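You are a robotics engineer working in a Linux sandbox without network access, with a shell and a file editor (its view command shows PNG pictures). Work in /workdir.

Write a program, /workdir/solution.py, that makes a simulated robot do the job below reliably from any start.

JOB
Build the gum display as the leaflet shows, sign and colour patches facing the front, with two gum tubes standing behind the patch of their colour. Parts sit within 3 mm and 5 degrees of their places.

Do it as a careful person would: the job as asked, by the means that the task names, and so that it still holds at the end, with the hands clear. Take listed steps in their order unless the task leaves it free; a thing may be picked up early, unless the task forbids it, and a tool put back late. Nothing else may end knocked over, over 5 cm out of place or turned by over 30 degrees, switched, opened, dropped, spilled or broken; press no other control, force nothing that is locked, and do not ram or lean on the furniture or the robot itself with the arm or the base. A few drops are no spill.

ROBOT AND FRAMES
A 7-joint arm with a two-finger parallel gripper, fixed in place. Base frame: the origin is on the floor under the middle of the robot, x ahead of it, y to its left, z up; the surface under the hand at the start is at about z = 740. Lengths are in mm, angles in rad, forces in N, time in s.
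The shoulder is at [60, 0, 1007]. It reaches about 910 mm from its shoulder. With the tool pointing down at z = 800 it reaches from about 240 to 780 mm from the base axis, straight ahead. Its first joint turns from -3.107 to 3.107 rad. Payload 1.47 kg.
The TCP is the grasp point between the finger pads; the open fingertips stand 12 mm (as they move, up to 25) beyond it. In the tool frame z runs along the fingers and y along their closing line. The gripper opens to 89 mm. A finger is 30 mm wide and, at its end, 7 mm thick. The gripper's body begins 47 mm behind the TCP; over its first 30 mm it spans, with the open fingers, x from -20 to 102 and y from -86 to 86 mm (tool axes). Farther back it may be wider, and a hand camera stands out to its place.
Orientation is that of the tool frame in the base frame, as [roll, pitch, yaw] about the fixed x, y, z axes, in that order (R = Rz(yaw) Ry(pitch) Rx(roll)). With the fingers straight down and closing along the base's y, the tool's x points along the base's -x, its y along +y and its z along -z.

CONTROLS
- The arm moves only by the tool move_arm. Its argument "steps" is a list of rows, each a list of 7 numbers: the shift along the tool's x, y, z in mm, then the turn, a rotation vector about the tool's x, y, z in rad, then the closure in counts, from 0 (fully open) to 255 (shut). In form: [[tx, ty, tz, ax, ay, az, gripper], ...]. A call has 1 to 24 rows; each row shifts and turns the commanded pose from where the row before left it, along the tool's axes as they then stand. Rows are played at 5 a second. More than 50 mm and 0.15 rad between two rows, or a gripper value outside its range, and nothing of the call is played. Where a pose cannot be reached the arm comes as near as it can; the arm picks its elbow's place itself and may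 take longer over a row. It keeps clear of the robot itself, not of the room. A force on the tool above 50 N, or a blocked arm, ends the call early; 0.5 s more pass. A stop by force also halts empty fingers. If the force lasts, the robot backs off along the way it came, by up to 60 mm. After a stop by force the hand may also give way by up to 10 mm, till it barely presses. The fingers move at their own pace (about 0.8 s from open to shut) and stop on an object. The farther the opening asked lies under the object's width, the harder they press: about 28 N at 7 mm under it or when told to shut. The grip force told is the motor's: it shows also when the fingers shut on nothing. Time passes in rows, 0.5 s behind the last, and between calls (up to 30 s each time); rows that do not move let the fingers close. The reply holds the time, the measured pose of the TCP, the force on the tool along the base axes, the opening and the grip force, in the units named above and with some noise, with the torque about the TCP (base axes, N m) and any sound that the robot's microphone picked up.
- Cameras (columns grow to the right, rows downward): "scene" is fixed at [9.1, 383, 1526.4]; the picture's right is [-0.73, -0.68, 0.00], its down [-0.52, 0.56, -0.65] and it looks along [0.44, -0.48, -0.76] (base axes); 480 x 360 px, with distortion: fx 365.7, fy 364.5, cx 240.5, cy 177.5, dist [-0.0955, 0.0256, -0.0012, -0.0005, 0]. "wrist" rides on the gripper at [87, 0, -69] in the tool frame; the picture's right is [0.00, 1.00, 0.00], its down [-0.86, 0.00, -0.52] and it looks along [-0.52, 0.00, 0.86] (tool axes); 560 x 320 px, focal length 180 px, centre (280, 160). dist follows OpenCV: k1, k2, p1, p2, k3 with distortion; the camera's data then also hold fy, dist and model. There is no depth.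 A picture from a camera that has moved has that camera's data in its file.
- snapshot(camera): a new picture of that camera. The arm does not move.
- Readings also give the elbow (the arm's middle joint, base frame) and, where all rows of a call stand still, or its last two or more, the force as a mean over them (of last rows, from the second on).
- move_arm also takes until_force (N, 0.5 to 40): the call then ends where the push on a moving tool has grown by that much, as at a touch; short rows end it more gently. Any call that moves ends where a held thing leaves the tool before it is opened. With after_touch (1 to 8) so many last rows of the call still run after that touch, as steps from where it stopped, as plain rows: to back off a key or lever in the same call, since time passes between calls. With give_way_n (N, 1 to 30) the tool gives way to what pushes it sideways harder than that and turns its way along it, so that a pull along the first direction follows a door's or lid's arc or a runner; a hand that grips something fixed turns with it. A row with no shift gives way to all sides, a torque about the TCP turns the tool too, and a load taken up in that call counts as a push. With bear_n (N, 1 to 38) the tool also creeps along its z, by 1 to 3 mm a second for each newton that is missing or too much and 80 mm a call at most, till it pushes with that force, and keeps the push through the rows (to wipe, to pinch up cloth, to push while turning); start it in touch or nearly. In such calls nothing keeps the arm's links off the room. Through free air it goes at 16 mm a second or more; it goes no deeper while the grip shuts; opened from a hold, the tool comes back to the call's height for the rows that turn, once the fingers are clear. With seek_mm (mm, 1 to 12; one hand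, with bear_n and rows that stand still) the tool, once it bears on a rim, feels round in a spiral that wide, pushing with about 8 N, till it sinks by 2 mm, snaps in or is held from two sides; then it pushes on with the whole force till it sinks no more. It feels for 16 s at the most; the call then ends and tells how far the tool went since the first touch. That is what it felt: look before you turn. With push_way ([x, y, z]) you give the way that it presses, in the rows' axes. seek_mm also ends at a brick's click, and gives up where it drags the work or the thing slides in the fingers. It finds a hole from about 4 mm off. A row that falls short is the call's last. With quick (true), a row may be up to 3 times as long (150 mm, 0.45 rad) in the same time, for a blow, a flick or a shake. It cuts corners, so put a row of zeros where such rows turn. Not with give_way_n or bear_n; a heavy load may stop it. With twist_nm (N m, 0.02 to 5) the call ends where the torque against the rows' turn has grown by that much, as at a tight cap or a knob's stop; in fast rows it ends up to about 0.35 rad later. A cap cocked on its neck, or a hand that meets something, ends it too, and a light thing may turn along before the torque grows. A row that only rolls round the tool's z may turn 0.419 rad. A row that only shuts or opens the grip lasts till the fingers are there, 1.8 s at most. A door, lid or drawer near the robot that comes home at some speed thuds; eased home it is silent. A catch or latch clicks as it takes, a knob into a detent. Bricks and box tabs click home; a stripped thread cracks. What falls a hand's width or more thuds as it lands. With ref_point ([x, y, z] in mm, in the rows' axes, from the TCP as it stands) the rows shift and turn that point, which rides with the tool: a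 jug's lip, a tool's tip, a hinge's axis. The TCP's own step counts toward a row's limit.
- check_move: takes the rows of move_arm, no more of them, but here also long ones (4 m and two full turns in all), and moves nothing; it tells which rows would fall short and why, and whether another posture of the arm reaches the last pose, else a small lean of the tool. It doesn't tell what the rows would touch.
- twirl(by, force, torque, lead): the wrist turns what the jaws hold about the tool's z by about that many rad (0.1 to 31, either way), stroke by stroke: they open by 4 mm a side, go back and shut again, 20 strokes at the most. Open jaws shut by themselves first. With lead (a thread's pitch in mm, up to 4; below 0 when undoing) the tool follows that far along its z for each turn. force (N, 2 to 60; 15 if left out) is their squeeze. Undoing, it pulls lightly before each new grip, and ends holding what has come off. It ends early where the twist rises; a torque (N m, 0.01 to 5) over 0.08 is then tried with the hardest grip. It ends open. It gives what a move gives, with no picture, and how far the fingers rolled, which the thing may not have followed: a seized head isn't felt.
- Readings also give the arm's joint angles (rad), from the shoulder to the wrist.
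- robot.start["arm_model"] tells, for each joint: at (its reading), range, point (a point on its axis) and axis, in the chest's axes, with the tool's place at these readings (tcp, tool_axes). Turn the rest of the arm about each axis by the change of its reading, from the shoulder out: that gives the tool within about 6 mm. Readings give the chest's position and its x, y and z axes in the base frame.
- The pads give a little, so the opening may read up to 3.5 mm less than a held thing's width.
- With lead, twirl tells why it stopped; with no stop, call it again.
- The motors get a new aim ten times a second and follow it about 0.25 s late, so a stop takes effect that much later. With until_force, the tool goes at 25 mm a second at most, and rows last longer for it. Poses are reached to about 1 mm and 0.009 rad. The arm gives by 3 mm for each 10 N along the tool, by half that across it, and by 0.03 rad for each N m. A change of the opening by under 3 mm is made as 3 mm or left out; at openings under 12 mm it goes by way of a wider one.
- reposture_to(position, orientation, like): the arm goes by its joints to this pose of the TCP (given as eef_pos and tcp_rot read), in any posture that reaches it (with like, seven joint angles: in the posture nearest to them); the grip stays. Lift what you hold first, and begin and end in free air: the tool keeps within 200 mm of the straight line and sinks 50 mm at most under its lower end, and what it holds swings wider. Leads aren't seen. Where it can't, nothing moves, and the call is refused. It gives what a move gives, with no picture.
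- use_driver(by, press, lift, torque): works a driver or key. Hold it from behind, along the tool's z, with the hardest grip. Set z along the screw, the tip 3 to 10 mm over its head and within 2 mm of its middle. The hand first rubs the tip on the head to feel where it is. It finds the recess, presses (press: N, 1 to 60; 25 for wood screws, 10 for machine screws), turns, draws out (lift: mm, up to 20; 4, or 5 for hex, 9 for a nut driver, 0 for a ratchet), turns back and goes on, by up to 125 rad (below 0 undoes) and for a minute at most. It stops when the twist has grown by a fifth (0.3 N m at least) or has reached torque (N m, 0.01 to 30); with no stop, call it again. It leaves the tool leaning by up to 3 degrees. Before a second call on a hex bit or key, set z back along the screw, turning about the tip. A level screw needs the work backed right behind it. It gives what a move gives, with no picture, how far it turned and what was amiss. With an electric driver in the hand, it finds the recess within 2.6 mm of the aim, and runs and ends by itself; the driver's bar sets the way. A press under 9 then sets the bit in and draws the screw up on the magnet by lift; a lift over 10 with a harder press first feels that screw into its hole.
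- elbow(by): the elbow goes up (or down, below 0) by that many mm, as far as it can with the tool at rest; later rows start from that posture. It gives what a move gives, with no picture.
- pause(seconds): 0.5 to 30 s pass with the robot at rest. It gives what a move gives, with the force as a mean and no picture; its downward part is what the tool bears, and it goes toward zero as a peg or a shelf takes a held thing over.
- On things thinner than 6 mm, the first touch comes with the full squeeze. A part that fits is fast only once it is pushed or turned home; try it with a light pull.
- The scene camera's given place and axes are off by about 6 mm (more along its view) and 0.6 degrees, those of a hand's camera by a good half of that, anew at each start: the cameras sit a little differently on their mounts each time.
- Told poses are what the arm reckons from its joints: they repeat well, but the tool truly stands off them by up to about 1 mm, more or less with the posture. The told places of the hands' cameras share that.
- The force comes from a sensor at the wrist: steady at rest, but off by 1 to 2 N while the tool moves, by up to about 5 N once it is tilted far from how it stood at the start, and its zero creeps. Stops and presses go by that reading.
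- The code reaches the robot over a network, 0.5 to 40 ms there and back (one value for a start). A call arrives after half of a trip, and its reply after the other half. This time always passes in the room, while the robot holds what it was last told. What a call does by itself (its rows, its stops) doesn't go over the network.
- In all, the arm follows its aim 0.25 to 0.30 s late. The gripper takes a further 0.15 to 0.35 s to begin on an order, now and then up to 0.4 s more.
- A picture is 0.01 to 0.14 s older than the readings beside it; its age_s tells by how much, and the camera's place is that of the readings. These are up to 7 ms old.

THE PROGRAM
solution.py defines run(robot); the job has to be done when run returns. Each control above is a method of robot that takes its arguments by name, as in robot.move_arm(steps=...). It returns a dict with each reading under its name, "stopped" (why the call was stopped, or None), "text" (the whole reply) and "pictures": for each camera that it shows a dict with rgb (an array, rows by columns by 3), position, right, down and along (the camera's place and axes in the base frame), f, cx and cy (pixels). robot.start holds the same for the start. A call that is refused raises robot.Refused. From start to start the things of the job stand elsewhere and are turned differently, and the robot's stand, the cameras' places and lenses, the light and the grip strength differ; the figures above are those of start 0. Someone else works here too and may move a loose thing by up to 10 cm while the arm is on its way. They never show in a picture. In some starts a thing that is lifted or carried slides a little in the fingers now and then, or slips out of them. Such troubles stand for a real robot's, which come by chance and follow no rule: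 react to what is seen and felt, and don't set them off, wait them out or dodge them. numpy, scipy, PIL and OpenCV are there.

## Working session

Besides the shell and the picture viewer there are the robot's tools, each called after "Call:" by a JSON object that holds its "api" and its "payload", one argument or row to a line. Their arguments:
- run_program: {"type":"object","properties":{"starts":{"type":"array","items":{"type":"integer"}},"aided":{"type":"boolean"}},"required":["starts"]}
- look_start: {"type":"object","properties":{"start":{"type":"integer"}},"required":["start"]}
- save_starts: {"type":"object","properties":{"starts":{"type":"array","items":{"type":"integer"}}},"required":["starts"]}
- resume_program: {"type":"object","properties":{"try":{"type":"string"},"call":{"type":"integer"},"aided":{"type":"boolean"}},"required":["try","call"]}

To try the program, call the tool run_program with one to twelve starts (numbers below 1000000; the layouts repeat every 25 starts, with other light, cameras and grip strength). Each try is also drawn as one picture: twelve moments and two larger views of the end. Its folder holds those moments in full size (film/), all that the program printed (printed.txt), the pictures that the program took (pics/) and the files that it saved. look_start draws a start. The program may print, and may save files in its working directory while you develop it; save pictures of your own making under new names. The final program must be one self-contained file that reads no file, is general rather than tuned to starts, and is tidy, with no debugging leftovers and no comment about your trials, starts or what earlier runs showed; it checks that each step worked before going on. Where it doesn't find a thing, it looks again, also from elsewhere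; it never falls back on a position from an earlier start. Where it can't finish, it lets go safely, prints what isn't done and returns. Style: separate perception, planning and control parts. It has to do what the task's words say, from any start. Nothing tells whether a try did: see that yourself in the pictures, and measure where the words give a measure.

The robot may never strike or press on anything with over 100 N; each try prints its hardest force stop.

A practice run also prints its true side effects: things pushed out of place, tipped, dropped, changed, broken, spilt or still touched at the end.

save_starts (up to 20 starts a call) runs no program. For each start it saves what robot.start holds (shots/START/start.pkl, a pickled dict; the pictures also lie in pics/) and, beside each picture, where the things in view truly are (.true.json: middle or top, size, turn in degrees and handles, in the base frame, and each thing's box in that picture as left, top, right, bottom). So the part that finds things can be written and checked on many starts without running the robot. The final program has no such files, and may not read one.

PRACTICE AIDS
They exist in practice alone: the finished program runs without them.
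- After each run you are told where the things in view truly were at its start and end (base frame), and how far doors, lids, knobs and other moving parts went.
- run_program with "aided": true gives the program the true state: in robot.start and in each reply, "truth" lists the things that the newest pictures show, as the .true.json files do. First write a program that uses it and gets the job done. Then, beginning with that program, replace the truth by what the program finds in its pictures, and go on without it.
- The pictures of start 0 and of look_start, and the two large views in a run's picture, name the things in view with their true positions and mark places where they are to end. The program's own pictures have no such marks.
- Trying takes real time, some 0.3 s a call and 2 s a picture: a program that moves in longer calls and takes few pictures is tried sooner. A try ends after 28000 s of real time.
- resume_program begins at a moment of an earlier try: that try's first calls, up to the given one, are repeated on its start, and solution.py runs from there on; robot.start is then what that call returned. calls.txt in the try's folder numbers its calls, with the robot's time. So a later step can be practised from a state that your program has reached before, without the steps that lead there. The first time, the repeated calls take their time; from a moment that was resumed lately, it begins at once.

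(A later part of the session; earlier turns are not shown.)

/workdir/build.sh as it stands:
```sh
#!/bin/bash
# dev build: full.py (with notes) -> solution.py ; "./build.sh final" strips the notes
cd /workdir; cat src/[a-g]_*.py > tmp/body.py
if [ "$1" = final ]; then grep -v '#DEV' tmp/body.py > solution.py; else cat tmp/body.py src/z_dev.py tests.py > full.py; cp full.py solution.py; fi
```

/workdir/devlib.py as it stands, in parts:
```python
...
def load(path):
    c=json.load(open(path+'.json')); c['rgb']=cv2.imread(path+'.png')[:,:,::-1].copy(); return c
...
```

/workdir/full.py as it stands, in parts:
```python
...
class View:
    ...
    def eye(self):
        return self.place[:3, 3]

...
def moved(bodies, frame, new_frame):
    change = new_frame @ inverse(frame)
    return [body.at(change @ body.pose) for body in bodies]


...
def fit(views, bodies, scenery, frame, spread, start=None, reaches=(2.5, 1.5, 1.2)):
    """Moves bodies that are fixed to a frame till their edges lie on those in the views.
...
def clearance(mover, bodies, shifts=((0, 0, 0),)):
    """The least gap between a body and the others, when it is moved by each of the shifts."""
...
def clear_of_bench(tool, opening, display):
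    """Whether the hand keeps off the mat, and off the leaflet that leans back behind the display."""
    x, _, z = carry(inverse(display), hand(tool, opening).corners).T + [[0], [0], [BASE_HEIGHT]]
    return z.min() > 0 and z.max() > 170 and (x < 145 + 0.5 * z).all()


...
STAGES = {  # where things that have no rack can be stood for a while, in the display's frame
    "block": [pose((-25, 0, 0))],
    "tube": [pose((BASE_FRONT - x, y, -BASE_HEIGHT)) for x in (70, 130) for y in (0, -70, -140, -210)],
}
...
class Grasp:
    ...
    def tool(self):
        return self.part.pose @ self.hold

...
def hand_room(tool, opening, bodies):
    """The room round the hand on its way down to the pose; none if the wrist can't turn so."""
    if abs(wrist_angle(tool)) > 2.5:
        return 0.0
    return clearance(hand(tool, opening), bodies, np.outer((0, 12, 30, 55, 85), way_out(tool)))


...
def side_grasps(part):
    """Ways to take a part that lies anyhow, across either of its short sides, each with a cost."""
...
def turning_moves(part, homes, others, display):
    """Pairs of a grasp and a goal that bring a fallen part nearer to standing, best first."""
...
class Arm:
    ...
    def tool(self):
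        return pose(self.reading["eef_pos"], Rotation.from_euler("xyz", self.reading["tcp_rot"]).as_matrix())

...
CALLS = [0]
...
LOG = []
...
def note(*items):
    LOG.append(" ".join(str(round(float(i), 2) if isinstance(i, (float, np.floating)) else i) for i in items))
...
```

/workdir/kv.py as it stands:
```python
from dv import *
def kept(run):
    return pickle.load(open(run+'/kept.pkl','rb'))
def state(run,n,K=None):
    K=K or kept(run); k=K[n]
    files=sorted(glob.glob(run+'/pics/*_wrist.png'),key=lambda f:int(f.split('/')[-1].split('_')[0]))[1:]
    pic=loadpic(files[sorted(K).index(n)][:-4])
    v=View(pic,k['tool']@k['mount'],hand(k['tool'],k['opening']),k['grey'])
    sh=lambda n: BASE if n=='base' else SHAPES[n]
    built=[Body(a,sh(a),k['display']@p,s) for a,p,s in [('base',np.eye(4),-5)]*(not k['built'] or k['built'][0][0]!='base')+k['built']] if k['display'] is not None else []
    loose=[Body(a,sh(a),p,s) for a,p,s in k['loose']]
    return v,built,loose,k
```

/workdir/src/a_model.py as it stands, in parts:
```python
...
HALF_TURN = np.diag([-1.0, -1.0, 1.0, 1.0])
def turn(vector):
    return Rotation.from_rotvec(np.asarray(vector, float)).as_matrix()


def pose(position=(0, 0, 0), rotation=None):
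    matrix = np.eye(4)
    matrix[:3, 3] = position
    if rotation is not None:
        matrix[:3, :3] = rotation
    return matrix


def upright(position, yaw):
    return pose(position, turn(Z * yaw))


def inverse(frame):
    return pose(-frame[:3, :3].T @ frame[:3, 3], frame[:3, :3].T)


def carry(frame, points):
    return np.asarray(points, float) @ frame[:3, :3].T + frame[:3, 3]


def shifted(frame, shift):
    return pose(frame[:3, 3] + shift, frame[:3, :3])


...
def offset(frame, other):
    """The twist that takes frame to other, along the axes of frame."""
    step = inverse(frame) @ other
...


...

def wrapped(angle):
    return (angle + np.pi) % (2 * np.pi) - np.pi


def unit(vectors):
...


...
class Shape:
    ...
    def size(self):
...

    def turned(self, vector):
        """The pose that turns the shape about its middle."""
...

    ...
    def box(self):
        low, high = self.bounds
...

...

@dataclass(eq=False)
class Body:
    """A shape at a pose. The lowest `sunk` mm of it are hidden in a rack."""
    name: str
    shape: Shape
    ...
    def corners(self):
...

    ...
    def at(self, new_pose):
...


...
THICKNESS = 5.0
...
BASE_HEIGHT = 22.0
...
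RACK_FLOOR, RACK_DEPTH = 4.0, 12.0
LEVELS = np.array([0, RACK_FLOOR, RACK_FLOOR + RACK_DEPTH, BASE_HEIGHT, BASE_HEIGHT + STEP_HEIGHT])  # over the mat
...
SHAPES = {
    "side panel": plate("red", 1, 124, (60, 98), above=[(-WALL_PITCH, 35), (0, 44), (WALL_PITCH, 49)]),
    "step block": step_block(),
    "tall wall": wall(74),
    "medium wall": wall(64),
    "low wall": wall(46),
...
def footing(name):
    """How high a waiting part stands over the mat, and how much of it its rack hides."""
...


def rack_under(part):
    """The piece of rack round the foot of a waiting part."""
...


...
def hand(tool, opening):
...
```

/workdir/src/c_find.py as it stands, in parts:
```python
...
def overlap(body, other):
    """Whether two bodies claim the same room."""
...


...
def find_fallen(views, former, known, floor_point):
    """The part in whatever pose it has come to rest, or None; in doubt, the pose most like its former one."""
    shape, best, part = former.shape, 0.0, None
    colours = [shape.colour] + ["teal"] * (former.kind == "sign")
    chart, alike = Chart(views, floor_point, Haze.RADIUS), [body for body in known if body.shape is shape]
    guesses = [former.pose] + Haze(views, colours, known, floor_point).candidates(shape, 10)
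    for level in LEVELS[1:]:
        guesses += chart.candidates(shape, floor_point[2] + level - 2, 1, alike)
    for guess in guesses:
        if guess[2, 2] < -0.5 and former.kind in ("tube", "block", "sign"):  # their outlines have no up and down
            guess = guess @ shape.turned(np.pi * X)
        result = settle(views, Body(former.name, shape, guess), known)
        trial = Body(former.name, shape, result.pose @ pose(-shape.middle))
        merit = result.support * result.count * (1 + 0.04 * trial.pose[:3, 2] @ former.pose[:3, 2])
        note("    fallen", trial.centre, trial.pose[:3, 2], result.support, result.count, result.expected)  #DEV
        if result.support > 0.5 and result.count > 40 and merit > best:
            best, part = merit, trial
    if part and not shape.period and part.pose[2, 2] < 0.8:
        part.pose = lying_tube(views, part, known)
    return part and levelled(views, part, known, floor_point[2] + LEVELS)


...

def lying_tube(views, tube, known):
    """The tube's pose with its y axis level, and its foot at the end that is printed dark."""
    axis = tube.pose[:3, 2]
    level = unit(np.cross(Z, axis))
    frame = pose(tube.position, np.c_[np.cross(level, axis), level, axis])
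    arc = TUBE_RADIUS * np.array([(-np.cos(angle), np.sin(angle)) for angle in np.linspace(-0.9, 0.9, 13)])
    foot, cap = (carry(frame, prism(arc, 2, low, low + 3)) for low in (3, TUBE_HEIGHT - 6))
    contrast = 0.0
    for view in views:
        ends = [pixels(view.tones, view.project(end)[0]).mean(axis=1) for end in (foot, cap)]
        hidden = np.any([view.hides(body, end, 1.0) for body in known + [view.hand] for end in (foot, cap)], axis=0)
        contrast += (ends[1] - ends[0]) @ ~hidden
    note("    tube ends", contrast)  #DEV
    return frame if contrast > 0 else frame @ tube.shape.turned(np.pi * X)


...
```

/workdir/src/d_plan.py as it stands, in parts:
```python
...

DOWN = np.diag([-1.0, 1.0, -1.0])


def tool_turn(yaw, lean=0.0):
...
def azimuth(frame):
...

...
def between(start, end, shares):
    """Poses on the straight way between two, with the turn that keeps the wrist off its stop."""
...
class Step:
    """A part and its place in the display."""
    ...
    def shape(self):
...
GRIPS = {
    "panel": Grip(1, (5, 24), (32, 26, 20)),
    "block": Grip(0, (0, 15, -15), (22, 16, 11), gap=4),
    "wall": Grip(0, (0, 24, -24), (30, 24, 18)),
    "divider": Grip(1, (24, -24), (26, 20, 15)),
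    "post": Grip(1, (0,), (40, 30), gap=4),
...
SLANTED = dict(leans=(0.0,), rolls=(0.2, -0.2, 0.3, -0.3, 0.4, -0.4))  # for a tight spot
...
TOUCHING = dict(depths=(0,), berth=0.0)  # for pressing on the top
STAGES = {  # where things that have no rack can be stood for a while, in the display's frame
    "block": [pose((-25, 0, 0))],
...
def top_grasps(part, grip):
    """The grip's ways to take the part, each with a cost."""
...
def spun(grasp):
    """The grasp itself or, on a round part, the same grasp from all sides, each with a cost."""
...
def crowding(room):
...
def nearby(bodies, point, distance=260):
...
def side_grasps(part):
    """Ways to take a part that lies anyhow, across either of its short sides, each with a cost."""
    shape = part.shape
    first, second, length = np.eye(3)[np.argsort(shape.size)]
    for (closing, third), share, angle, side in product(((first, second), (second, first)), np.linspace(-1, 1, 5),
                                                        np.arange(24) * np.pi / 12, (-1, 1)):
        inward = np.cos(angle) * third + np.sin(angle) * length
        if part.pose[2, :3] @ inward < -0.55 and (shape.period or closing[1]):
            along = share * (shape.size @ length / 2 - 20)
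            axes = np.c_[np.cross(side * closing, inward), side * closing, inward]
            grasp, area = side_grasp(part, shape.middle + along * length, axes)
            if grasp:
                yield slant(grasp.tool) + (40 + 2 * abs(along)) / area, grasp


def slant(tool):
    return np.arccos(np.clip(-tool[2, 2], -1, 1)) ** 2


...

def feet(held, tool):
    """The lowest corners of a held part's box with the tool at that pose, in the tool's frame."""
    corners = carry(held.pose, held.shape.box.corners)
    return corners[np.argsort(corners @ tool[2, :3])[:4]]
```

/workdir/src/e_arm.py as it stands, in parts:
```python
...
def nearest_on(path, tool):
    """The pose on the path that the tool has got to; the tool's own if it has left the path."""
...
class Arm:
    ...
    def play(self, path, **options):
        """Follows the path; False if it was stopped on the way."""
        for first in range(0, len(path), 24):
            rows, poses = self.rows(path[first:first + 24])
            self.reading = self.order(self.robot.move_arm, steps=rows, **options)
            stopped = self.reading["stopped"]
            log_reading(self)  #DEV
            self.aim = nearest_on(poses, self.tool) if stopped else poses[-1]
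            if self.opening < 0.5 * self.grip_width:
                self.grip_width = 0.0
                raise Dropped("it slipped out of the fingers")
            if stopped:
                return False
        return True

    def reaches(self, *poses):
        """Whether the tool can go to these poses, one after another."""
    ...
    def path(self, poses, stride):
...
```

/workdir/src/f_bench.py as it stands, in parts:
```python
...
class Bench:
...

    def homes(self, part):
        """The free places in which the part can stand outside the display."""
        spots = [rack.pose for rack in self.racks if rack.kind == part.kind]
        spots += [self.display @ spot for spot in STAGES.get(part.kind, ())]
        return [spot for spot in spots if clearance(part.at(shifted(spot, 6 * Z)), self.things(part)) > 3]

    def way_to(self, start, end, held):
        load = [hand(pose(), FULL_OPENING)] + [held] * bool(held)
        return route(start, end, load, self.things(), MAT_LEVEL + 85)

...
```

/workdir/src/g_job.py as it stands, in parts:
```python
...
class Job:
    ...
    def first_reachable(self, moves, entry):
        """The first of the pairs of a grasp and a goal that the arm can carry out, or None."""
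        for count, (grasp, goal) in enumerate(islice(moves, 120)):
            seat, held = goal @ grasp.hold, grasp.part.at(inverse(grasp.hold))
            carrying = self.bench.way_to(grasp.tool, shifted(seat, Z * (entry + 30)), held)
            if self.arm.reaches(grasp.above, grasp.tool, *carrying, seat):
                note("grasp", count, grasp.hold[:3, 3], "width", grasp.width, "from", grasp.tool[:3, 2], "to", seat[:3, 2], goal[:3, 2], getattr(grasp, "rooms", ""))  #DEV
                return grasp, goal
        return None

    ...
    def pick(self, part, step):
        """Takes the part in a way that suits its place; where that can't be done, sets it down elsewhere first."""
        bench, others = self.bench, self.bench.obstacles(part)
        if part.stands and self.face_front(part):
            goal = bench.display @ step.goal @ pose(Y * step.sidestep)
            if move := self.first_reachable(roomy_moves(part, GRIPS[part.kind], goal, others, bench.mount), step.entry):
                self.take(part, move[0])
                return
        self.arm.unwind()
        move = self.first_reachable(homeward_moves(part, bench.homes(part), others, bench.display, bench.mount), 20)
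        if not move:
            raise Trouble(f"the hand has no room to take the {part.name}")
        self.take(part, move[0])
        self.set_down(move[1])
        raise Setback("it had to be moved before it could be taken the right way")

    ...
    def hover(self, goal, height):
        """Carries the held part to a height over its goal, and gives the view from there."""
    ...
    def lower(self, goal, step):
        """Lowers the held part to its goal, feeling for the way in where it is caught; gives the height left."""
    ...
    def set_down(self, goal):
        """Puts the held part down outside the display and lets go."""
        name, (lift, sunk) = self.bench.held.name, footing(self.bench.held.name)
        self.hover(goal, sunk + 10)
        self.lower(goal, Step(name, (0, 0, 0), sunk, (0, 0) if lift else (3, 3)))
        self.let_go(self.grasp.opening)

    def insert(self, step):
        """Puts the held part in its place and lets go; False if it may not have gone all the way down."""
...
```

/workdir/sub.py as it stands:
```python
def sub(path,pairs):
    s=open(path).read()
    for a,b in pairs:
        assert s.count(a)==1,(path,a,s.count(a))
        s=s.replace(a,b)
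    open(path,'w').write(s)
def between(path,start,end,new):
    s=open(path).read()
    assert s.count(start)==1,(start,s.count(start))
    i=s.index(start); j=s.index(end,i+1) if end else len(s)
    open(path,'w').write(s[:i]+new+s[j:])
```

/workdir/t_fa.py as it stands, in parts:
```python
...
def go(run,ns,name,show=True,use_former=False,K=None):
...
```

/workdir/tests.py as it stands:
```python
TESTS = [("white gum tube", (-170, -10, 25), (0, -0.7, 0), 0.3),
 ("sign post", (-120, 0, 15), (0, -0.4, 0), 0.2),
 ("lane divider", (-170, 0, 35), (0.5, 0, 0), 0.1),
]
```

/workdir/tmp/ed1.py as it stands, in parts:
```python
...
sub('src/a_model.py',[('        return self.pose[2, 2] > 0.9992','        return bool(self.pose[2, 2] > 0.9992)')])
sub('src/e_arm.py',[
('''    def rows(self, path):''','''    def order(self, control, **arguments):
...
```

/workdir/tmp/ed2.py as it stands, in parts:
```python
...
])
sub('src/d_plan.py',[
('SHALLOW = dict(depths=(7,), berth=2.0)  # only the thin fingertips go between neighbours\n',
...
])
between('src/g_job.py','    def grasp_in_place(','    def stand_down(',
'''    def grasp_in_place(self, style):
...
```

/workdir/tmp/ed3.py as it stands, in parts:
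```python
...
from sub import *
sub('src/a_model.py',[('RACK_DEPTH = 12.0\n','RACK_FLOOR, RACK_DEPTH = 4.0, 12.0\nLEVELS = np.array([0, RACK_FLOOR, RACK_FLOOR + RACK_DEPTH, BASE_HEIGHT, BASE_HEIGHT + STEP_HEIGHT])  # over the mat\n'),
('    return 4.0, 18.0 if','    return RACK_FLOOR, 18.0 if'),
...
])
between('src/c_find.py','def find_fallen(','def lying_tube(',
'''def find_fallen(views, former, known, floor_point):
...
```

View /workdir/runs/026_start0/film.png

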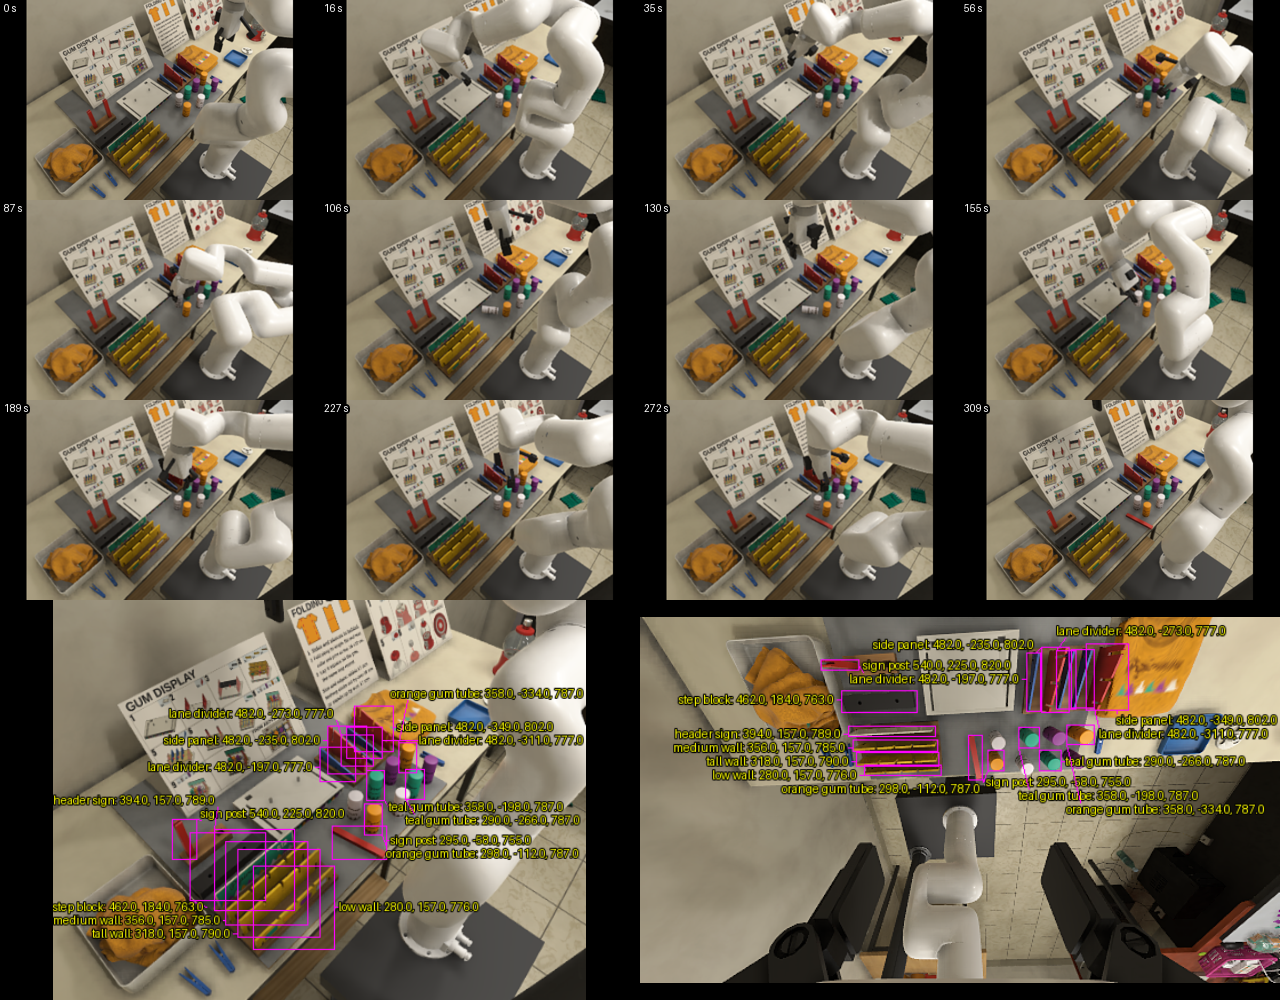

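```bash
cd /workdir && export OMP_NUM_THREADS=1 OPENBLAS_NUM_THREADS=1 && cat > t_tm.py <<'EOF'
from t_fa import *
def moves(run,ns,name):
    part,V,known=go(run,ns,name,0); k=kept(run)[ns[-1]]
    print(part.pose)
    homes=[p for n,p in k['racks'] if n.split()[-1]==part.kind]+[k['display']@s for s in STAGES.get(part.kind,())]
    things=[b for b in known if not b.name.startswith('rack')]
    homes=[h for h in homes if clearance(part.at(shifted(h,6*Z)),things)>3]
    print('homes',[h[:3,3] for h in homes])
    t=time.time(); G=list(side_grasps(part)); print('side grasps',len(G),time.time()-t)
    for c,g in sorted(G,key=lambda o:o[0])[:40]:
        print(round(c,2),g.hold[:3,3],g.tool[:3,2],round(g.width,1),clear_of_bench(g.tool,g.opening,k['display']),round(clearance(hand(g.tool,g.opening),[part]),1),round(hand_room(g.tool,g.opening,known),1))
    t=time.time(); M=list(islice(turning_moves(part,homes,known,k['display']),30)); print(len(M),time.time()-t)
    for g,goal in M[:10]: print(g.hold[:3,3],g.tool[:3,2],(goal@g.hold)[:3,2],goal[:3,2])
    return part,known,homes,k
if __name__=='__main__': moves('runs/026_start0',[177,180,183,186],'sign post')
EOF
python t_tm.py
```

```text
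runs/026_start0 sign post 3.6 s
 -> (array([295.94, -58.58, 753.88]), np.float64(90.0)) [([540.0, 225.0, 820.0], 0), ([295.0, -58.0, 755.0], 90)]
[[  0.    -0.16  -0.99 362.58]
 [ -0.     0.99  -0.16 -47.85]
 [  1.     0.     0.   753.88]
 [  0.     0.     0.     1.  ]]
homes [array([541.27, 146.04, 751.91])]
side grasps 70 0.028783082962036133
0.11 [19.69  0.   67.5 ] [-0.  0. -1.] 16.0 True 5.0 -8.6
0.11 [19.69  0.   67.5 ] [-0.  0. -1.] 16.0 True 5.0 0.0
0.23 [22.72  0.   73.59] [ 0.26  0.04 -0.97] 16.0 True 5.0 -7.9
0.23 [22.72  0.   73.59] [ 0.26  0.04 -0.97] 16.0 True 5.0 0.0
0.23 [22.72  0.   61.41] [-0.26 -0.04 -0.97] 16.0 True 5.0 -6.1
0.23 [22.72  0.   61.41] [-0.26 -0.04 -0.97] 16.0 True 5.0 0.0
0.24 [19.69  0.   43.75] [-0.  0. -1.] 16.0 True 5.0 -0.5
0.24 [19.69  0.   43.75] [-0.  0. -1.] 16.0 True 5.0 0.0
0.24 [19.69  0.   91.25] [-0.  0. -1.] 16.0 True 5.0 -7.1
0.24 [19.69  0.   91.25] [-0.  0. -1.] 16.0 True 5.0 0.0
0.36 [19.69  0.   20.  ] [-0.  0. -1.] 16.0 True 5.0 -6.9
0.36 [19.69  0.   20.  ] [-0.  0. -1.] 16.0 True 5.0 0.0
0.36 [ 19.69   0.   115.  ] [-0.  0. -1.] 16.0 True 5.0 7.7
0.36 [ 19.69   0.   115.  ] [-0.  0. -1.] 16.0 True 5.0 0.0
0.41 [22.72  0.   49.84] [ 0.26  0.04 -0.97] 16.0 True 5.0 -8.0
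0.41 [22.72  0.   49.84] [ 0.26  0.04 -0.97] 16.0 True 5.0 0.0
0.41 [22.72  0.   97.34] [ 0.26  0.04 -0.97] 16.0 True 5.0 1.0
0.41 [22.72  0.   97.34] [ 0.26  0.04 -0.97] 16.0 True 5.0 0.0
0.41 [22.72  0.   37.66] [-0.26 -0.04 -0.97] 16.0 True 5.0 -7.6
0.41 [22.72  0.   37.66] [-0.26 -0.04 -0.97] 16.0 True 5.0 0.0
0.41 [22.72  0.   85.16] [-0.26 -0.04 -0.97] 16.0 True 5.0 -8.5
0.41 [22.72  0.   85.16] [-0.26 -0.04 -0.97] 16.0 True 5.0 0.0
0.52 [23.84  0.   81.27] [ 0.49  0.08 -0.87] 16.0 True 5.0 -3.6
0.52 [23.84  0.   81.27] [ 0.49  0.08 -0.87] 16.0 True 5.0 0.0
0.52 [23.84  0.   53.73] [-0.49 -0.08 -0.87] 16.0 True 5.0 -8.0
0.52 [23.84  0.   53.73] [-0.49 -0.08 -0.87] 16.0 True 5.0 0.0
0.6 [22.72  0.   26.09] [ 0.26  0.04 -0.97] 16.0 True 5.0 -3.1
0.6 [22.72  0.   26.09] [ 0.26  0.04 -0.97] 16.0 True 5.0 0.0
0.6 [ 22.72   0.   121.09] [ 0.26  0.04 -0.97] 16.0 True 5.0 15.0
0.6 [ 22.72   0.   121.09] [ 0.26  0.04 -0.97] 16.0 True 5.0 0.0
0.6 [22.72  0.   13.91] [-0.26 -0.04 -0.97] 16.0 True 5.0 -5.3
0.6 [22.72  0.   13.91] [-0.26 -0.04 -0.97] 16.0 True 5.0 0.0
0.6 [ 22.72   0.   108.91] [-0.26 -0.04 -0.97] 16.0 True 5.0 -3.6
0.6 [ 22.72   0.   108.91] [-0.26 -0.04 -0.97] 16.0 True 5.0 0.0
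0.8 [23.84  0.   57.52] [ 0.49  0.08 -0.87] 16.0 True 5.0 -9.1
0.8 [23.84  0.   57.52] [ 0.49  0.08 -0.87] 16.0 True 5.0 0.0
0.8 [ 23.84   0.   105.02] [ 0.49  0.08 -0.87] 16.0 True 5.0 10.7
0.8 [ 23.84   0.   105.02] [ 0.49  0.08 -0.87] 16.0 True 5.0 0.0
0.8 [23.84  0.   29.98] [-0.49 -0.08 -0.87] 16.0 True 5.0 -7.9
0.8 [23.84  0.   29.98] [-0.49 -0.08 -0.87] 16.0 True 5.0 0.0
0 0.3429584503173828
```

```bash
cd /workdir && python - <<'EOF'
import pickle,numpy as np
s=pickle.load(open('shots/0/start.pkl','rb'))
print(s['arm_model'])
EOF
grep -c check_move runs/026_start6/calls.txt; grep -h -m3 -o "check_move.\{0,400\}" runs/026_start6/calls.txt | cut -c1-300 | tail -2
```

```text
{'at': [-0.8985, -0.39828, -0.01379, 2.1389, -0.00628, 1.40028, 2.23245], 'range': [[-3.05433, 3.05433], [-2.02458, 2.05949], [-3.05433, 3.05433], [-0.05236, 3.15905], [-3.05433, 3.05433], [-1.65806, 3.10669], [-3.05433, 3.05433]], 'point': [[60.0, 0.0, 0.0], [60.0, 0.0, 0.0], [-10.8, 88.9, 270.1], [18.8, 50.6, 290.4], [233.6, -226.6, 308.9], [233.6, -226.6, 308.9], [280.2, -286.7, 212.0]], 'axis': [[0.0, 0.0, 1.0], [0.7824, 0.6228, 0.0], [-0.2415, 0.3035, 0.9217], [0.7902, 0.6128, 0.0053], [0.6047, -0.7783, -0.169], [0.7896, 0.6136, -0.0009], [-0.0003, -0.001, -1.0]], 'slides': [False, False, False, False, False, False, False], 'tcp': [280.2, -286.8, 62.2], 'tool_axes': [[-1.0, 0.001, 0.0003], [0.001, 1.0, -0.001], [-0.0003, -0.001, -1.0]]}
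67
check_move
check_move
```

```bash
cd /workdir && export OMP_NUM_THREADS=1 OPENBLAS_NUM_THREADS=1 && cat > tmp/ed4.py <<'EOF'
import sys; sys.path.insert(0,'.')
from sub import *
between('src/d_plan.py','STAGES = {','\n\n@dataclass\nclass Grasp',
'''STAGES = [(-25, 0, 0)] + [(x, y, -BASE_HEIGHT) for x in (-125, -160, -195) for y in (0, -70, -140, -210)]
STAGE_FRONT = -250.0  # things are put down for a while on the base, or on the mat between it and this line
''')
between('src/d_plan.py','def slant(tool):','def feet(',
'''def strain(tool):
    """A cost for how far the tool is from pointing down, and its wrist from a handy distance to the shoulder."""
    distance = np.linalg.norm(tool[:3, 3] - WRIST_LENGTH * tool[:3, 2] - SHOULDER)
    return np.arccos(np.clip(-tool[2, 2], -1, 1)) ** 2 + (max(300 - distance, distance - 620, 0) / 60) ** 2


def resting_poses(part, racks, things, display):
    """Free poses for the part outside the display, each with a cost.

    Upright is best. Next comes a half-way stop on another side, a thin part on its end in a slot; last, as it lies."""
    slots = [rack.pose @ spin for rack in racks if rack.kind == part.kind for spin in (pose(), HALF_TURN)]
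    stages = [display @ upright(stage, yaw) for stage in STAGES for yaw in np.arange(8) * np.pi / 4]
    pivot = np.eye(3)[GRIPS[part.kind].axis]
    quarters = [part.shape.turned(pivot * side * np.pi / 2) for side in (-1, 1)]
    options = [(0, slot, pose()) for slot in slots] + [(0.5, stage, pose()) for stage in stages]
    options += [(50, home, quarter) for home in (slots if part.shape.size.min() <= THICKNESS else stages)
                for quarter in quarters if abs(quarter[2, :3] @ part.pose[2, :3]) < 0.7 and not part.stands]
    lying = part.shape.turned(levelling(part.pose) @ part.pose[:3, :3]) if False else None
    for cost, home, attitude in options:
        body = part.at(home @ attitude)
        body = part.at(shifted(body.pose, Z * (home[2, 3] - body.corners[:, 2].min())))
        others = things if any(home is slot for slot in slots) else things + racks
        distance = np.linalg.norm(body.centre - part.centre)
        if (carry(inverse(display), body.corners)[:, 0].min() > STAGE_FRONT and (distance > 20 or not part.stands)
                and clearance(body, others, [6 * Z]) > 3):
            yield cost + distance / 300, body.pose


def homeward_moves(part, goals, others, display):
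    """Pairs of a grasp and one of the goals for a part that has fallen or stands in a tight spot, best first."""
    grasps, options = list(side_grasps(part)), []
    if part.stands:
        grasps += top_grasps(part, replace(GRIPS[part.kind], **SLANTED))
        grasps = [(cost + spin_cost, grasp) for cost, plain in grasps for spin_cost, grasp in spun(plain)]
    for cost, grasp in grasps:
        if clear_of_bench(grasp.tool, grasp.opening, display) and clearance(hand(grasp.tool, grasp.opening), [part]) > 2:
            room = hand_room(grasp.tool, grasp.opening, nearby(others, part.position, 350))
            options += [(cost + strain(grasp.tool) + 0.3 * crowding(room) + goal_cost + strain(goal @ grasp.hold), grasp, goal)
                        for goal_cost, goal in goals if room > 0.3 and (goal @ grasp.hold)[2, 2] < 0.05]
    for _, grasp, goal in sorted(options, key=lambda option: option[0]):
        tool = goal @ grasp.hold
        if clear_of_bench(tool, grasp.opening, display) and hand_room(tool, grasp.opening, nearby(others, goal[:3, 3], 350)) > 4:
            yield grasp, goal


''')
sub('src/d_plan.py',[
('''    lying = part.shape.turned(levelling(part.pose) @ part.pose[:3, :3]) if False else None
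''','''    lying = pose((0, 0, 0), turn(levelling(part.pose)) @ part.pose[:3, :3]) @ pose(-part.shape.middle)
    options += [(100, stage, lying) for stage in stages if not part.stands]
'''),
('yield slant(grasp.tool) + (40 + 2 * abs(along)) / area, grasp','yield (40 + 2 * abs(along)) / area, grasp'),
('DOWN = np.diag([-1.0, 1.0, -1.0])\n','DOWN = np.diag([-1.0, 1.0, -1.0])\nSHOULDER, WRIST_LENGTH = np.array([60.0, 0.0, 1007.0]), 247.0\n'),
])
sub('src/a_model.py',[('def wrapped(angle):','''def levelling(frame):
    """The least turn, as a vector, that makes one of the frame's axes vertical."""
    axis = frame[:3, np.abs(frame[2, :3]).argmax()]
    axis = axis * np.sign(axis[2])
    return unit(np.cross(axis, Z)) * np.arccos(min(axis[2], 1))


def wrapped(angle):''')])
between('src/c_find.py','        if result.support > 0.5 and result.count > 40 and merit > best:','def lying_tube(',
'''        if result.support > 0.5 and result.count > 40 and merit > best and not any(overlap(trial, other) for other in alike):
            best, part, count = merit, trial, result.count
    if part and not shape.period and part.pose[2, 2] < 0.8:
        part.pose = lying_tube(views, part, known)
    if part and (tilt := np.linalg.norm(levelling(part.pose))) < 0.3:
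        flat, result = levelled(views, part, known, floor_point[2] + LEVELS)
        note("    tilt", np.degrees(tilt), count, result.count)  #DEV
        if tilt < 0.03 or result.count > 0.93 * count:
            return flat
    return part


def levelled(views, part, known, levels):
    """The part as resting on a face, on one of the levels if it is near one, and the fit of that."""
    frame = pose(part.centre)
    part = moved([part], frame, pose(part.centre, turn(levelling(part.pose))))[0]
    rise = min(levels - part.corners[:, 2].min(), key=abs)
    note("    rise", rise)  #DEV
    part = part.at(shifted(part.pose, Z * rise * (abs(rise) < 2.5)))
    result = fit(views, [part], known, frame, (2, 2, 0.1, 1e-5, 1e-5, 0.02))
    return moved([part], frame, result.pose)[0], result


''')
sub('src/c_find.py',[('shape, best, part = former.shape, 0.0, None','shape, best, part, count = former.shape, 0.0, None, 0')])
between('src/f_bench.py','    def homes(self, part):','    def way_to(','')
sub('src/g_job.py',[
('''        move = self.first_reachable(homeward_moves(part, bench.homes(part), others, bench.display, bench.mount), 20)
''','''        goals = list(resting_poses(part, bench.racks, bench.things(part), bench.display))
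        move = self.first_reachable(homeward_moves(part, goals, others, bench.display), 20)
'''),
('''        name, (lift, sunk) = self.bench.held.name, footing(self.bench.held.name)
        self.hover(goal, sunk + 10)
        self.lower(goal, Step(name, (0, 0, 0), sunk, (0, 0) if lift else (3, 3)))
''','''        part = self.bench.held.at(goal)
        if abs(part.corners[:, 2].min() - self.bench.mat - RACK_FLOOR) < 2:
            step = Step(part.name, (0, 0, 0), footing(part.name)[1])
        else:
            step = Step(part.name, (0, 0, 0), 3, (3, 3))
        self.hover(goal, step.entry + 10)
        self.lower(goal, step)
'''),
('''        for count, (grasp, goal) in enumerate(islice(moves, 120)):
''','''        in_reach = lru_cache(maxsize=None)(lambda grasp: self.arm.reaches(grasp.above, grasp.tool))
        for grasp, goal in islice((move for move in islice(moves, 3000) if in_reach(move[0])), 100):
'''),
('note("grasp", count, ','note("grasp", CALLS[0], '),
])
sub('src/d_plan.py',[('@dataclass\nclass Grasp:','@dataclass(eq=False)\nclass Grasp:')])
sub('src/e_arm.py',[
('''            self.aim = nearest_on(poses, self.tool) if stopped else poses[-1]
''','''            stopped = stopped or np.linalg.norm(offset(self.tool, poses[-1]) * np.repeat([1, 100], 3)) > 20
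            self.aim = nearest_on(poses, self.tool) if stopped else poses[-1]
'''),
])
open('t_tm.py','w').write('''from t_fa import *
def moves(run,ns,name,n=8):
    part,V,known=go(run,ns,name,0); k=kept(run)[ns[-1]]; print([x for x in LOG if 'tilt' in x or 'rise' in x])
    things=[b for b in known if not b.name.startswith('rack')]
    racks=[rack_under(Body('x '+n_.split()[-1],[s for n2,s in SHAPES.items() if n2.split()[-1]==n_.split()[-1]][0],p)) for n_,p in k['racks']]
    t=time.time(); goals=list(resting_poses(part,racks,things,k['display'])); print('goals',len(goals),time.time()-t)
    t=time.time(); M=list(islice(homeward_moves(part,goals,known,k['display']),100)); print(len(M),time.time()-t)
    for g,goal in M[:n]: print(g.hold[:3,3],round(g.width),g.tool[:3,2],(goal@g.hold)[:3,2],carry(inverse(k['display']),goal[:3,3]),goal[:3,2])
    return part,known,k
if __name__=='__main__':
    moves('runs/026_start0',[177,180,183,186],'sign post')
''')
EOF
python tmp/ed4.py && ./build.sh && python t_tm.py;  awk '/===== sign post/{f=1} f' runs/026_start6/log.txt | grep  "snap"
```

```text
runs/026_start0 sign post 3.7 s
 -> (array([295.94, -58.58, 753.88]), np.float64(90.0)) [([540.0, 225.0, 820.0], 0), ([295.0, -58.0, 755.0], 90)]
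['    rise 0.09', '    tilt 0.75 147 145']
goals 52 0.4051625728607178
100 2.023425817489624
[ 19.69   0.   115.  ] 16 [-0. -0. -1.] [-1. -0.  0.] [-195.    0.  -22.] [ 0. -0.  1.]
[ 19.69   0.   115.  ] 16 [-0. -0. -1.] [0.71 0.71 0.  ] [-195.    0.  -22.] [ 0. -0.  1.]
[ 19.69   0.   115.  ] 16 [-0. -0. -1.] [ 0. -1. -0.] [-25.   0.   0.] [ 0. -0.  1.]
[ 19.69   0.   115.  ] 16 [-0. -0. -1.] [-0.  1.  0.] [-25.   0.   0.] [ 0. -0.  1.]
[ 19.69   0.   115.  ] 16 [-0. -0. -1.] [ 0.71 -0.71 -0.  ] [-195.    0.  -22.] [ 0. -0.  1.]
[22.72  0.   97.34] 16 [ 0.26  0.04 -0.97] [-0.97 -0.   -0.26] [-160.    0.  -22.] [ 0. -0.  1.]
[22.72  0.   97.34] 16 [ 0.26  0.04 -0.97] [ 0.68  0.68 -0.26] [-160.    0.  -22.] [ 0. -0.  1.]
[22.72  0.   97.34] 16 [ 0.26  0.04 -0.97] [ 0.   -0.97 -0.26] [-25.   0.   0.] [ 0. -0.  1.]
   snap 216
   snap 220
   snap 230
   snap 233
   snap 236
   snap 239
```

```bash
cd /workdir && export OMP_NUM_THREADS=1 OPENBLAS_NUM_THREADS=1 && cat > tmp/ed5.py <<'EOF'
import sys; sys.path.insert(0,'.')
from sub import *
between('src/d_plan.py','def strain(tool):','def resting_poses(',
'''def wrist_joint(tool):
    """About where the arm's sixth joint is: behind the tool, and beside it towards the forearm."""
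    along = tool[:3, 2]
    swing = turn(unit(np.cross(-Z, along)) * np.arccos(np.clip(-along[2], -1, 1)))
    return tool[:3, 3] - WRIST_LENGTH * along - WRIST_OFFSET * swing @ turn(Z * azimuth(tool)) @ X


def strain(tool):
    """A cost for how far the tool is from pointing down, and the wrist from a handy distance to the shoulder."""
    distance = np.linalg.norm(wrist_joint(tool) - SHOULDER)
    return np.arccos(np.clip(-tool[2, 2], -1, 1)) ** 2 + (max(220 - distance, distance - 590, 0) / 40) ** 2


def arm_room(tool, opening, bodies, display):
    """The room round a hand that may be slanted far, and round the wrist behind it."""
    joint = wrist_joint(tool)
    if not clear_of_bench(tool, opening, display) or joint[2] < display[2, 3] + WRIST_RADIUS:
        return 0.0
    gaps = [body.shape.box.distance(carry(inverse(body.pose), [joint]))[0] - WRIST_RADIUS for body in bodies]
    return min(gaps + [hand_room(tool, opening, nearby(bodies, tool[:3, 3], 400))])


''')
sub('src/d_plan.py',[
('SHOULDER, WRIST_LENGTH = np.array([60.0, 0.0, 1007.0]), 247.0\n','SHOULDER = np.array([60.0, 0.0, 1007.0])\nWRIST_LENGTH, WRIST_OFFSET, WRIST_RADIUS = 247.0, 76.0, 70.0\n'),
('''        if clear_of_bench(grasp.tool, grasp.opening, display) and clearance(hand(grasp.tool, grasp.opening), [part]) > 2:
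            room = hand_room(grasp.tool, grasp.opening, nearby(others, part.position, 350))
            options += [(cost + strain(grasp.tool) + 0.3 * crowding(room) + goal_cost + strain(goal @ grasp.hold), grasp, goal)
                        for goal_cost, goal in goals if room > 0.3 and (goal @ grasp.hold)[2, 2] < 0.05]
''','''        room = arm_room(grasp.tool, grasp.opening, others, display)
        if room > 0.3 and clearance(hand(grasp.tool, grasp.opening), [part]) > 2:
            cost += strain(grasp.tool) + 0.3 * crowding(room)
            options += [(cost + goal_cost + strain(goal @ grasp.hold), grasp, goal)
                        for goal_cost, goal in goals if (goal @ grasp.hold)[2, 2] < 0.05]
'''),
('''        tool = goal @ grasp.hold
        if clear_of_bench(tool, grasp.opening, display) and hand_room(tool, grasp.opening, nearby(others, goal[:3, 3], 350)) > 4:
''','''        if arm_room(goal @ grasp.hold, grasp.opening, others, display) > 4:
'''),
])
open('tests.py','w').write('''TESTS = [("sign post", (-110, 20, 15), (0, -0.25, 0), 0.2),
 ("side panel", (-160, 10, 15), (0.25, 0, 0), 0.1),
 ("tall wall", (-20, -20, 45), (0, -0.25, 0), 0.3),
]
''')
EOF
python tmp/ed5.py && ./build.sh && python t_tm.py
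```

```text
runs/026_start0 sign post 3.9 s
 -> (array([295.94, -58.58, 753.88]), np.float64(90.0)) [([540.0, 225.0, 820.0], 0), ([295.0, -58.0, 755.0], 90)]
['    rise 0.09', '    tilt 0.75 147 145']
goals 52 0.42912769317626953
100 2.0767910480499268
[ 22.98   0.   137.98] 16 [ 0.7   0.11 -0.71] [ 0.   -0.71 -0.71] [-195.    0.  -22.] [ 0. -0.  1.]
[ 22.98   0.   137.98] 16 [ 0.7   0.11 -0.71] [-0.5  -0.5  -0.71] [-195.    0.  -22.] [ 0. -0.  1.]
[ 22.98   0.   137.98] 16 [ 0.7   0.11 -0.71] [-0.71 -0.   -0.71] [-195.    0.  -22.] [ 0. -0.  1.]
[ 22.98   0.   137.98] 16 [ 0.7   0.11 -0.71] [-0.    0.71 -0.71] [-195.    0.  -22.] [ 0. -0.  1.]
[ 22.98   0.   137.98] 16 [ 0.7   0.11 -0.71] [-0.5   0.5  -0.71] [-195.    0.  -22.] [ 0. -0.  1.]
[ 22.98   0.   137.98] 16 [ 0.7   0.11 -0.71] [ 0.   -0.71 -0.71] [-160.    0.  -22.] [ 0. -0.  1.]
[ 22.98   0.   137.98] 16 [ 0.7   0.11 -0.71] [-0.5  -0.5  -0.71] [-160.    0.  -22.] [ 0. -0.  1.]
[ 22.98   0.   137.98] 16 [ 0.7   0.11 -0.71] [-0.71 -0.   -0.71] [-160.    0.  -22.] [ 0. -0.  1.]
```

Call:
{"api": "run_program", "payload": {
  "starts": [0,6],
  "aided": true
}}

```text
start 0: the program ran to its end; ended at 819 s after 449 calls; force stops 0; side effects: none; picture: runs/027_start0/film.png
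truly, at the start (base frame, mm): side panel middle [482.0, -235.0, 802.0], turned -90.0 degrees; side panel middle [482.0, -349.0, 802.0], turned -90.0 degrees; step block middle [462.0, 184.0, 763.0], turned -90.0 degrees; low wall middle [280.0, 157.0, 776.0], turned -90.0 degrees; medium wall middle [356.0, 157.0, 785.0], turned -90.0 degrees; tall wall middle [318.0, 157.0, 790.0], turned -90.0 degrees; lane divider middle [482.0, -197.0, 777.0], turned -90.0 degrees; lane divider middle [482.0, -273.0, 777.0], turned -90.0 degrees; lane divider middle [482.0, -311.0, 777.0], turned -90.0 degrees; sign post middle [540.0, 225.0, 820.0], turned -90.0 degrees; sign post middle [540.0, 145.0, 820.0], turned -90.0 degrees; header sign middle [394.0, 157.0, 789.0], turned -90.0 degrees; teal gum tube middle [358.0, -198.0, 787.0], turned -55.0 degrees; teal gum tube middle [290.0, -266.0, 787.0], turned -106.0 degrees; orange gum tube middle [358.0, -334.0, 787.0], turned -21.0 degrees; orange gum tube middle [298.0, -112.0, 787.0], turned -33.0 degrees
truly, at the end (base frame, mm): side panel middle [342.0, -62.0, 759.0], turned 100.0 degrees; side panel middle [482.0, -349.0, 802.0], turned -90.0 degrees; step block middle [462.0, 184.0, 763.0], turned -90.0 degrees; low wall middle [280.0, 157.0, 776.0], turned -90.0 degrees; medium wall middle [356.0, 157.0, 785.0], turned -90.0 degrees; tall wall middle [502.0, -56.0, 785.0], turned -75.0 degrees; lane divider middle [482.0, -197.0, 777.0], turned -90.0 degrees; lane divider middle [482.0, -273.0, 777.0], turned -90.0 degrees; lane divider middle [482.0, -311.0, 777.0], turned -90.0 degrees; sign post middle [540.0, 225.0, 820.0], turned -90.0 degrees; sign post middle [306.0, -39.0, 755.0], turned -80.0 degrees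; header sign middle [394.0, 157.0, 789.0], turned -90.0 degrees; teal gum tube middle [358.0, -198.0, 787.0], turned -55.0 degrees; teal gum tube middle [290.0, -266.0, 787.0], turned -106.0 degrees; orange gum tube middle [358.0, -334.0, 787.0], turned -21.0 degrees; orange gum tube middle [298.0, -112.0, 787.0], turned -33.0 degrees
sign post: TEST DROP
FAILED sign post the hand has no room to take the sign post 89
side panel: TEST DROP
FAILED side panel the hand has no room to take the side panel 117
tall wall: TEST DROP
tall wall: the fingers did not close on it
tall wall: the fingers did not close on it
tall wall: the fingers did not close on it
tall wall: the fingers did not close on it
tall wall: the fingers did not close on it
tall wall: the fingers did not close on it
tall wall: the fingers did not close on it
tall wall: the fingers did not close on it
tall wall: the fingers did not close on it
tall wall: the fingers did not close on it
tall wall: the fingers did not close on it
tall wall: the fingers did not close on it
tall wall: the fingers did not close on it
FAILED tall wall the tall wall could not be put in place 447

start 6: the program ran to its end; ended at 810 s after 455 calls; force stops 0; side effects: none; picture: runs/027_start6/film.png
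truly, at the start (base frame, mm): side panel middle [613.0, 210.0, 802.0], turned -45.0 degrees; side panel middle [694.0, 130.0, 802.0], turned -45.0 degrees; step block middle [303.0, 492.0, 763.0], turned -45.0 degrees; low wall middle [193.0, 344.0, 776.0], turned -45.0 degrees; medium wall middle [247.0, 398.0, 785.0], turned -45.0 degrees; tall wall middle [220.0, 371.0, 790.0], turned -45.0 degrees; lane divider middle [586.0, 237.0, 777.0], turned -45.0 degrees; lane divider middle [640.0, 183.0, 777.0], turned -45.0 degrees; lane divider middle [667.0, 156.0, 777.0], turned -45.0 degrees; sign post middle [329.0, 576.0, 820.0], turned -45.0 degrees; sign post middle [385.0, 520.0, 820.0], turned -45.0 degrees; header sign middle [274.0, 425.0, 789.0], turned -45.0 degrees; teal gum tube middle [499.0, 149.0, 787.0], turned -10.0 degrees; teal gum tube middle [499.0, 52.0, 787.0], turned -61.0 degrees; orange gum tube middle [595.0, 52.0, 787.0], turned 24.0 degrees; orange gum tube middle [395.0, 159.0, 787.0], turned -1.0 degrees
truly, at the end (base frame, mm): side panel middle [392.0, 233.0, 761.0], turned 151.0 degrees; side panel middle [694.0, 130.0, 802.0], turned -45.0 degrees; step block middle [303.0, 492.0, 763.0], turned -45.0 degrees; low wall middle [193.0, 344.0, 776.0], turned -45.0 degrees; medium wall middle [247.0, 398.0, 785.0], turned -45.0 degrees; tall wall middle [501.0, 352.0, 785.0], turned -31.0 degrees; lane divider middle [586.0, 237.0, 777.0], turned -45.0 degrees; lane divider middle [640.0, 183.0, 777.0], turned -45.0 degrees; lane divider middle [667.0, 156.0, 777.0], turned -45.0 degrees; sign post middle [329.0, 576.0, 820.0], turned -45.0 degrees; sign post middle [359.0, 223.0, 755.0], turned -29.0 degrees; header sign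 middle [274.0, 425.0, 789.0], turned -45.0 degrees; teal gum tube middle [499.0, 149.0, 787.0], turned -10.0 degrees; teal gum tube middle [499.0, 52.0, 787.0], turned -61.0 degrees; orange gum tube middle [595.0, 52.0, 787.0], turned 24.0 degrees; orange gum tube middle [395.0, 159.0, 787.0], turned -1.0 degrees
sign post: TEST DROP
FAILED sign post the hand has no room to take the sign post 90
side panel: TEST DROP
FAILED side panel the hand has no room to take the side panel 120
tall wall: TEST DROP
tall wall: the fingers did not close on it
tall wall: the fingers did not close on it
tall wall: the fingers did not close on it
tall wall: the fingers did not close on it
tall wall: the fingers did not close on it
tall wall: the fingers did not close on it
tall wall: the fingers did not close on it
tall wall: the fingers did not close on it
tall wall: the fingers did not close on it
tall wall: the fingers did not close on it
tall wall: the fingers did not close on it
tall wall: the fingers did not close on it
tall wall: the fingers did not close on it
FAILED tall wall the tall wall could not be put in place 453
```

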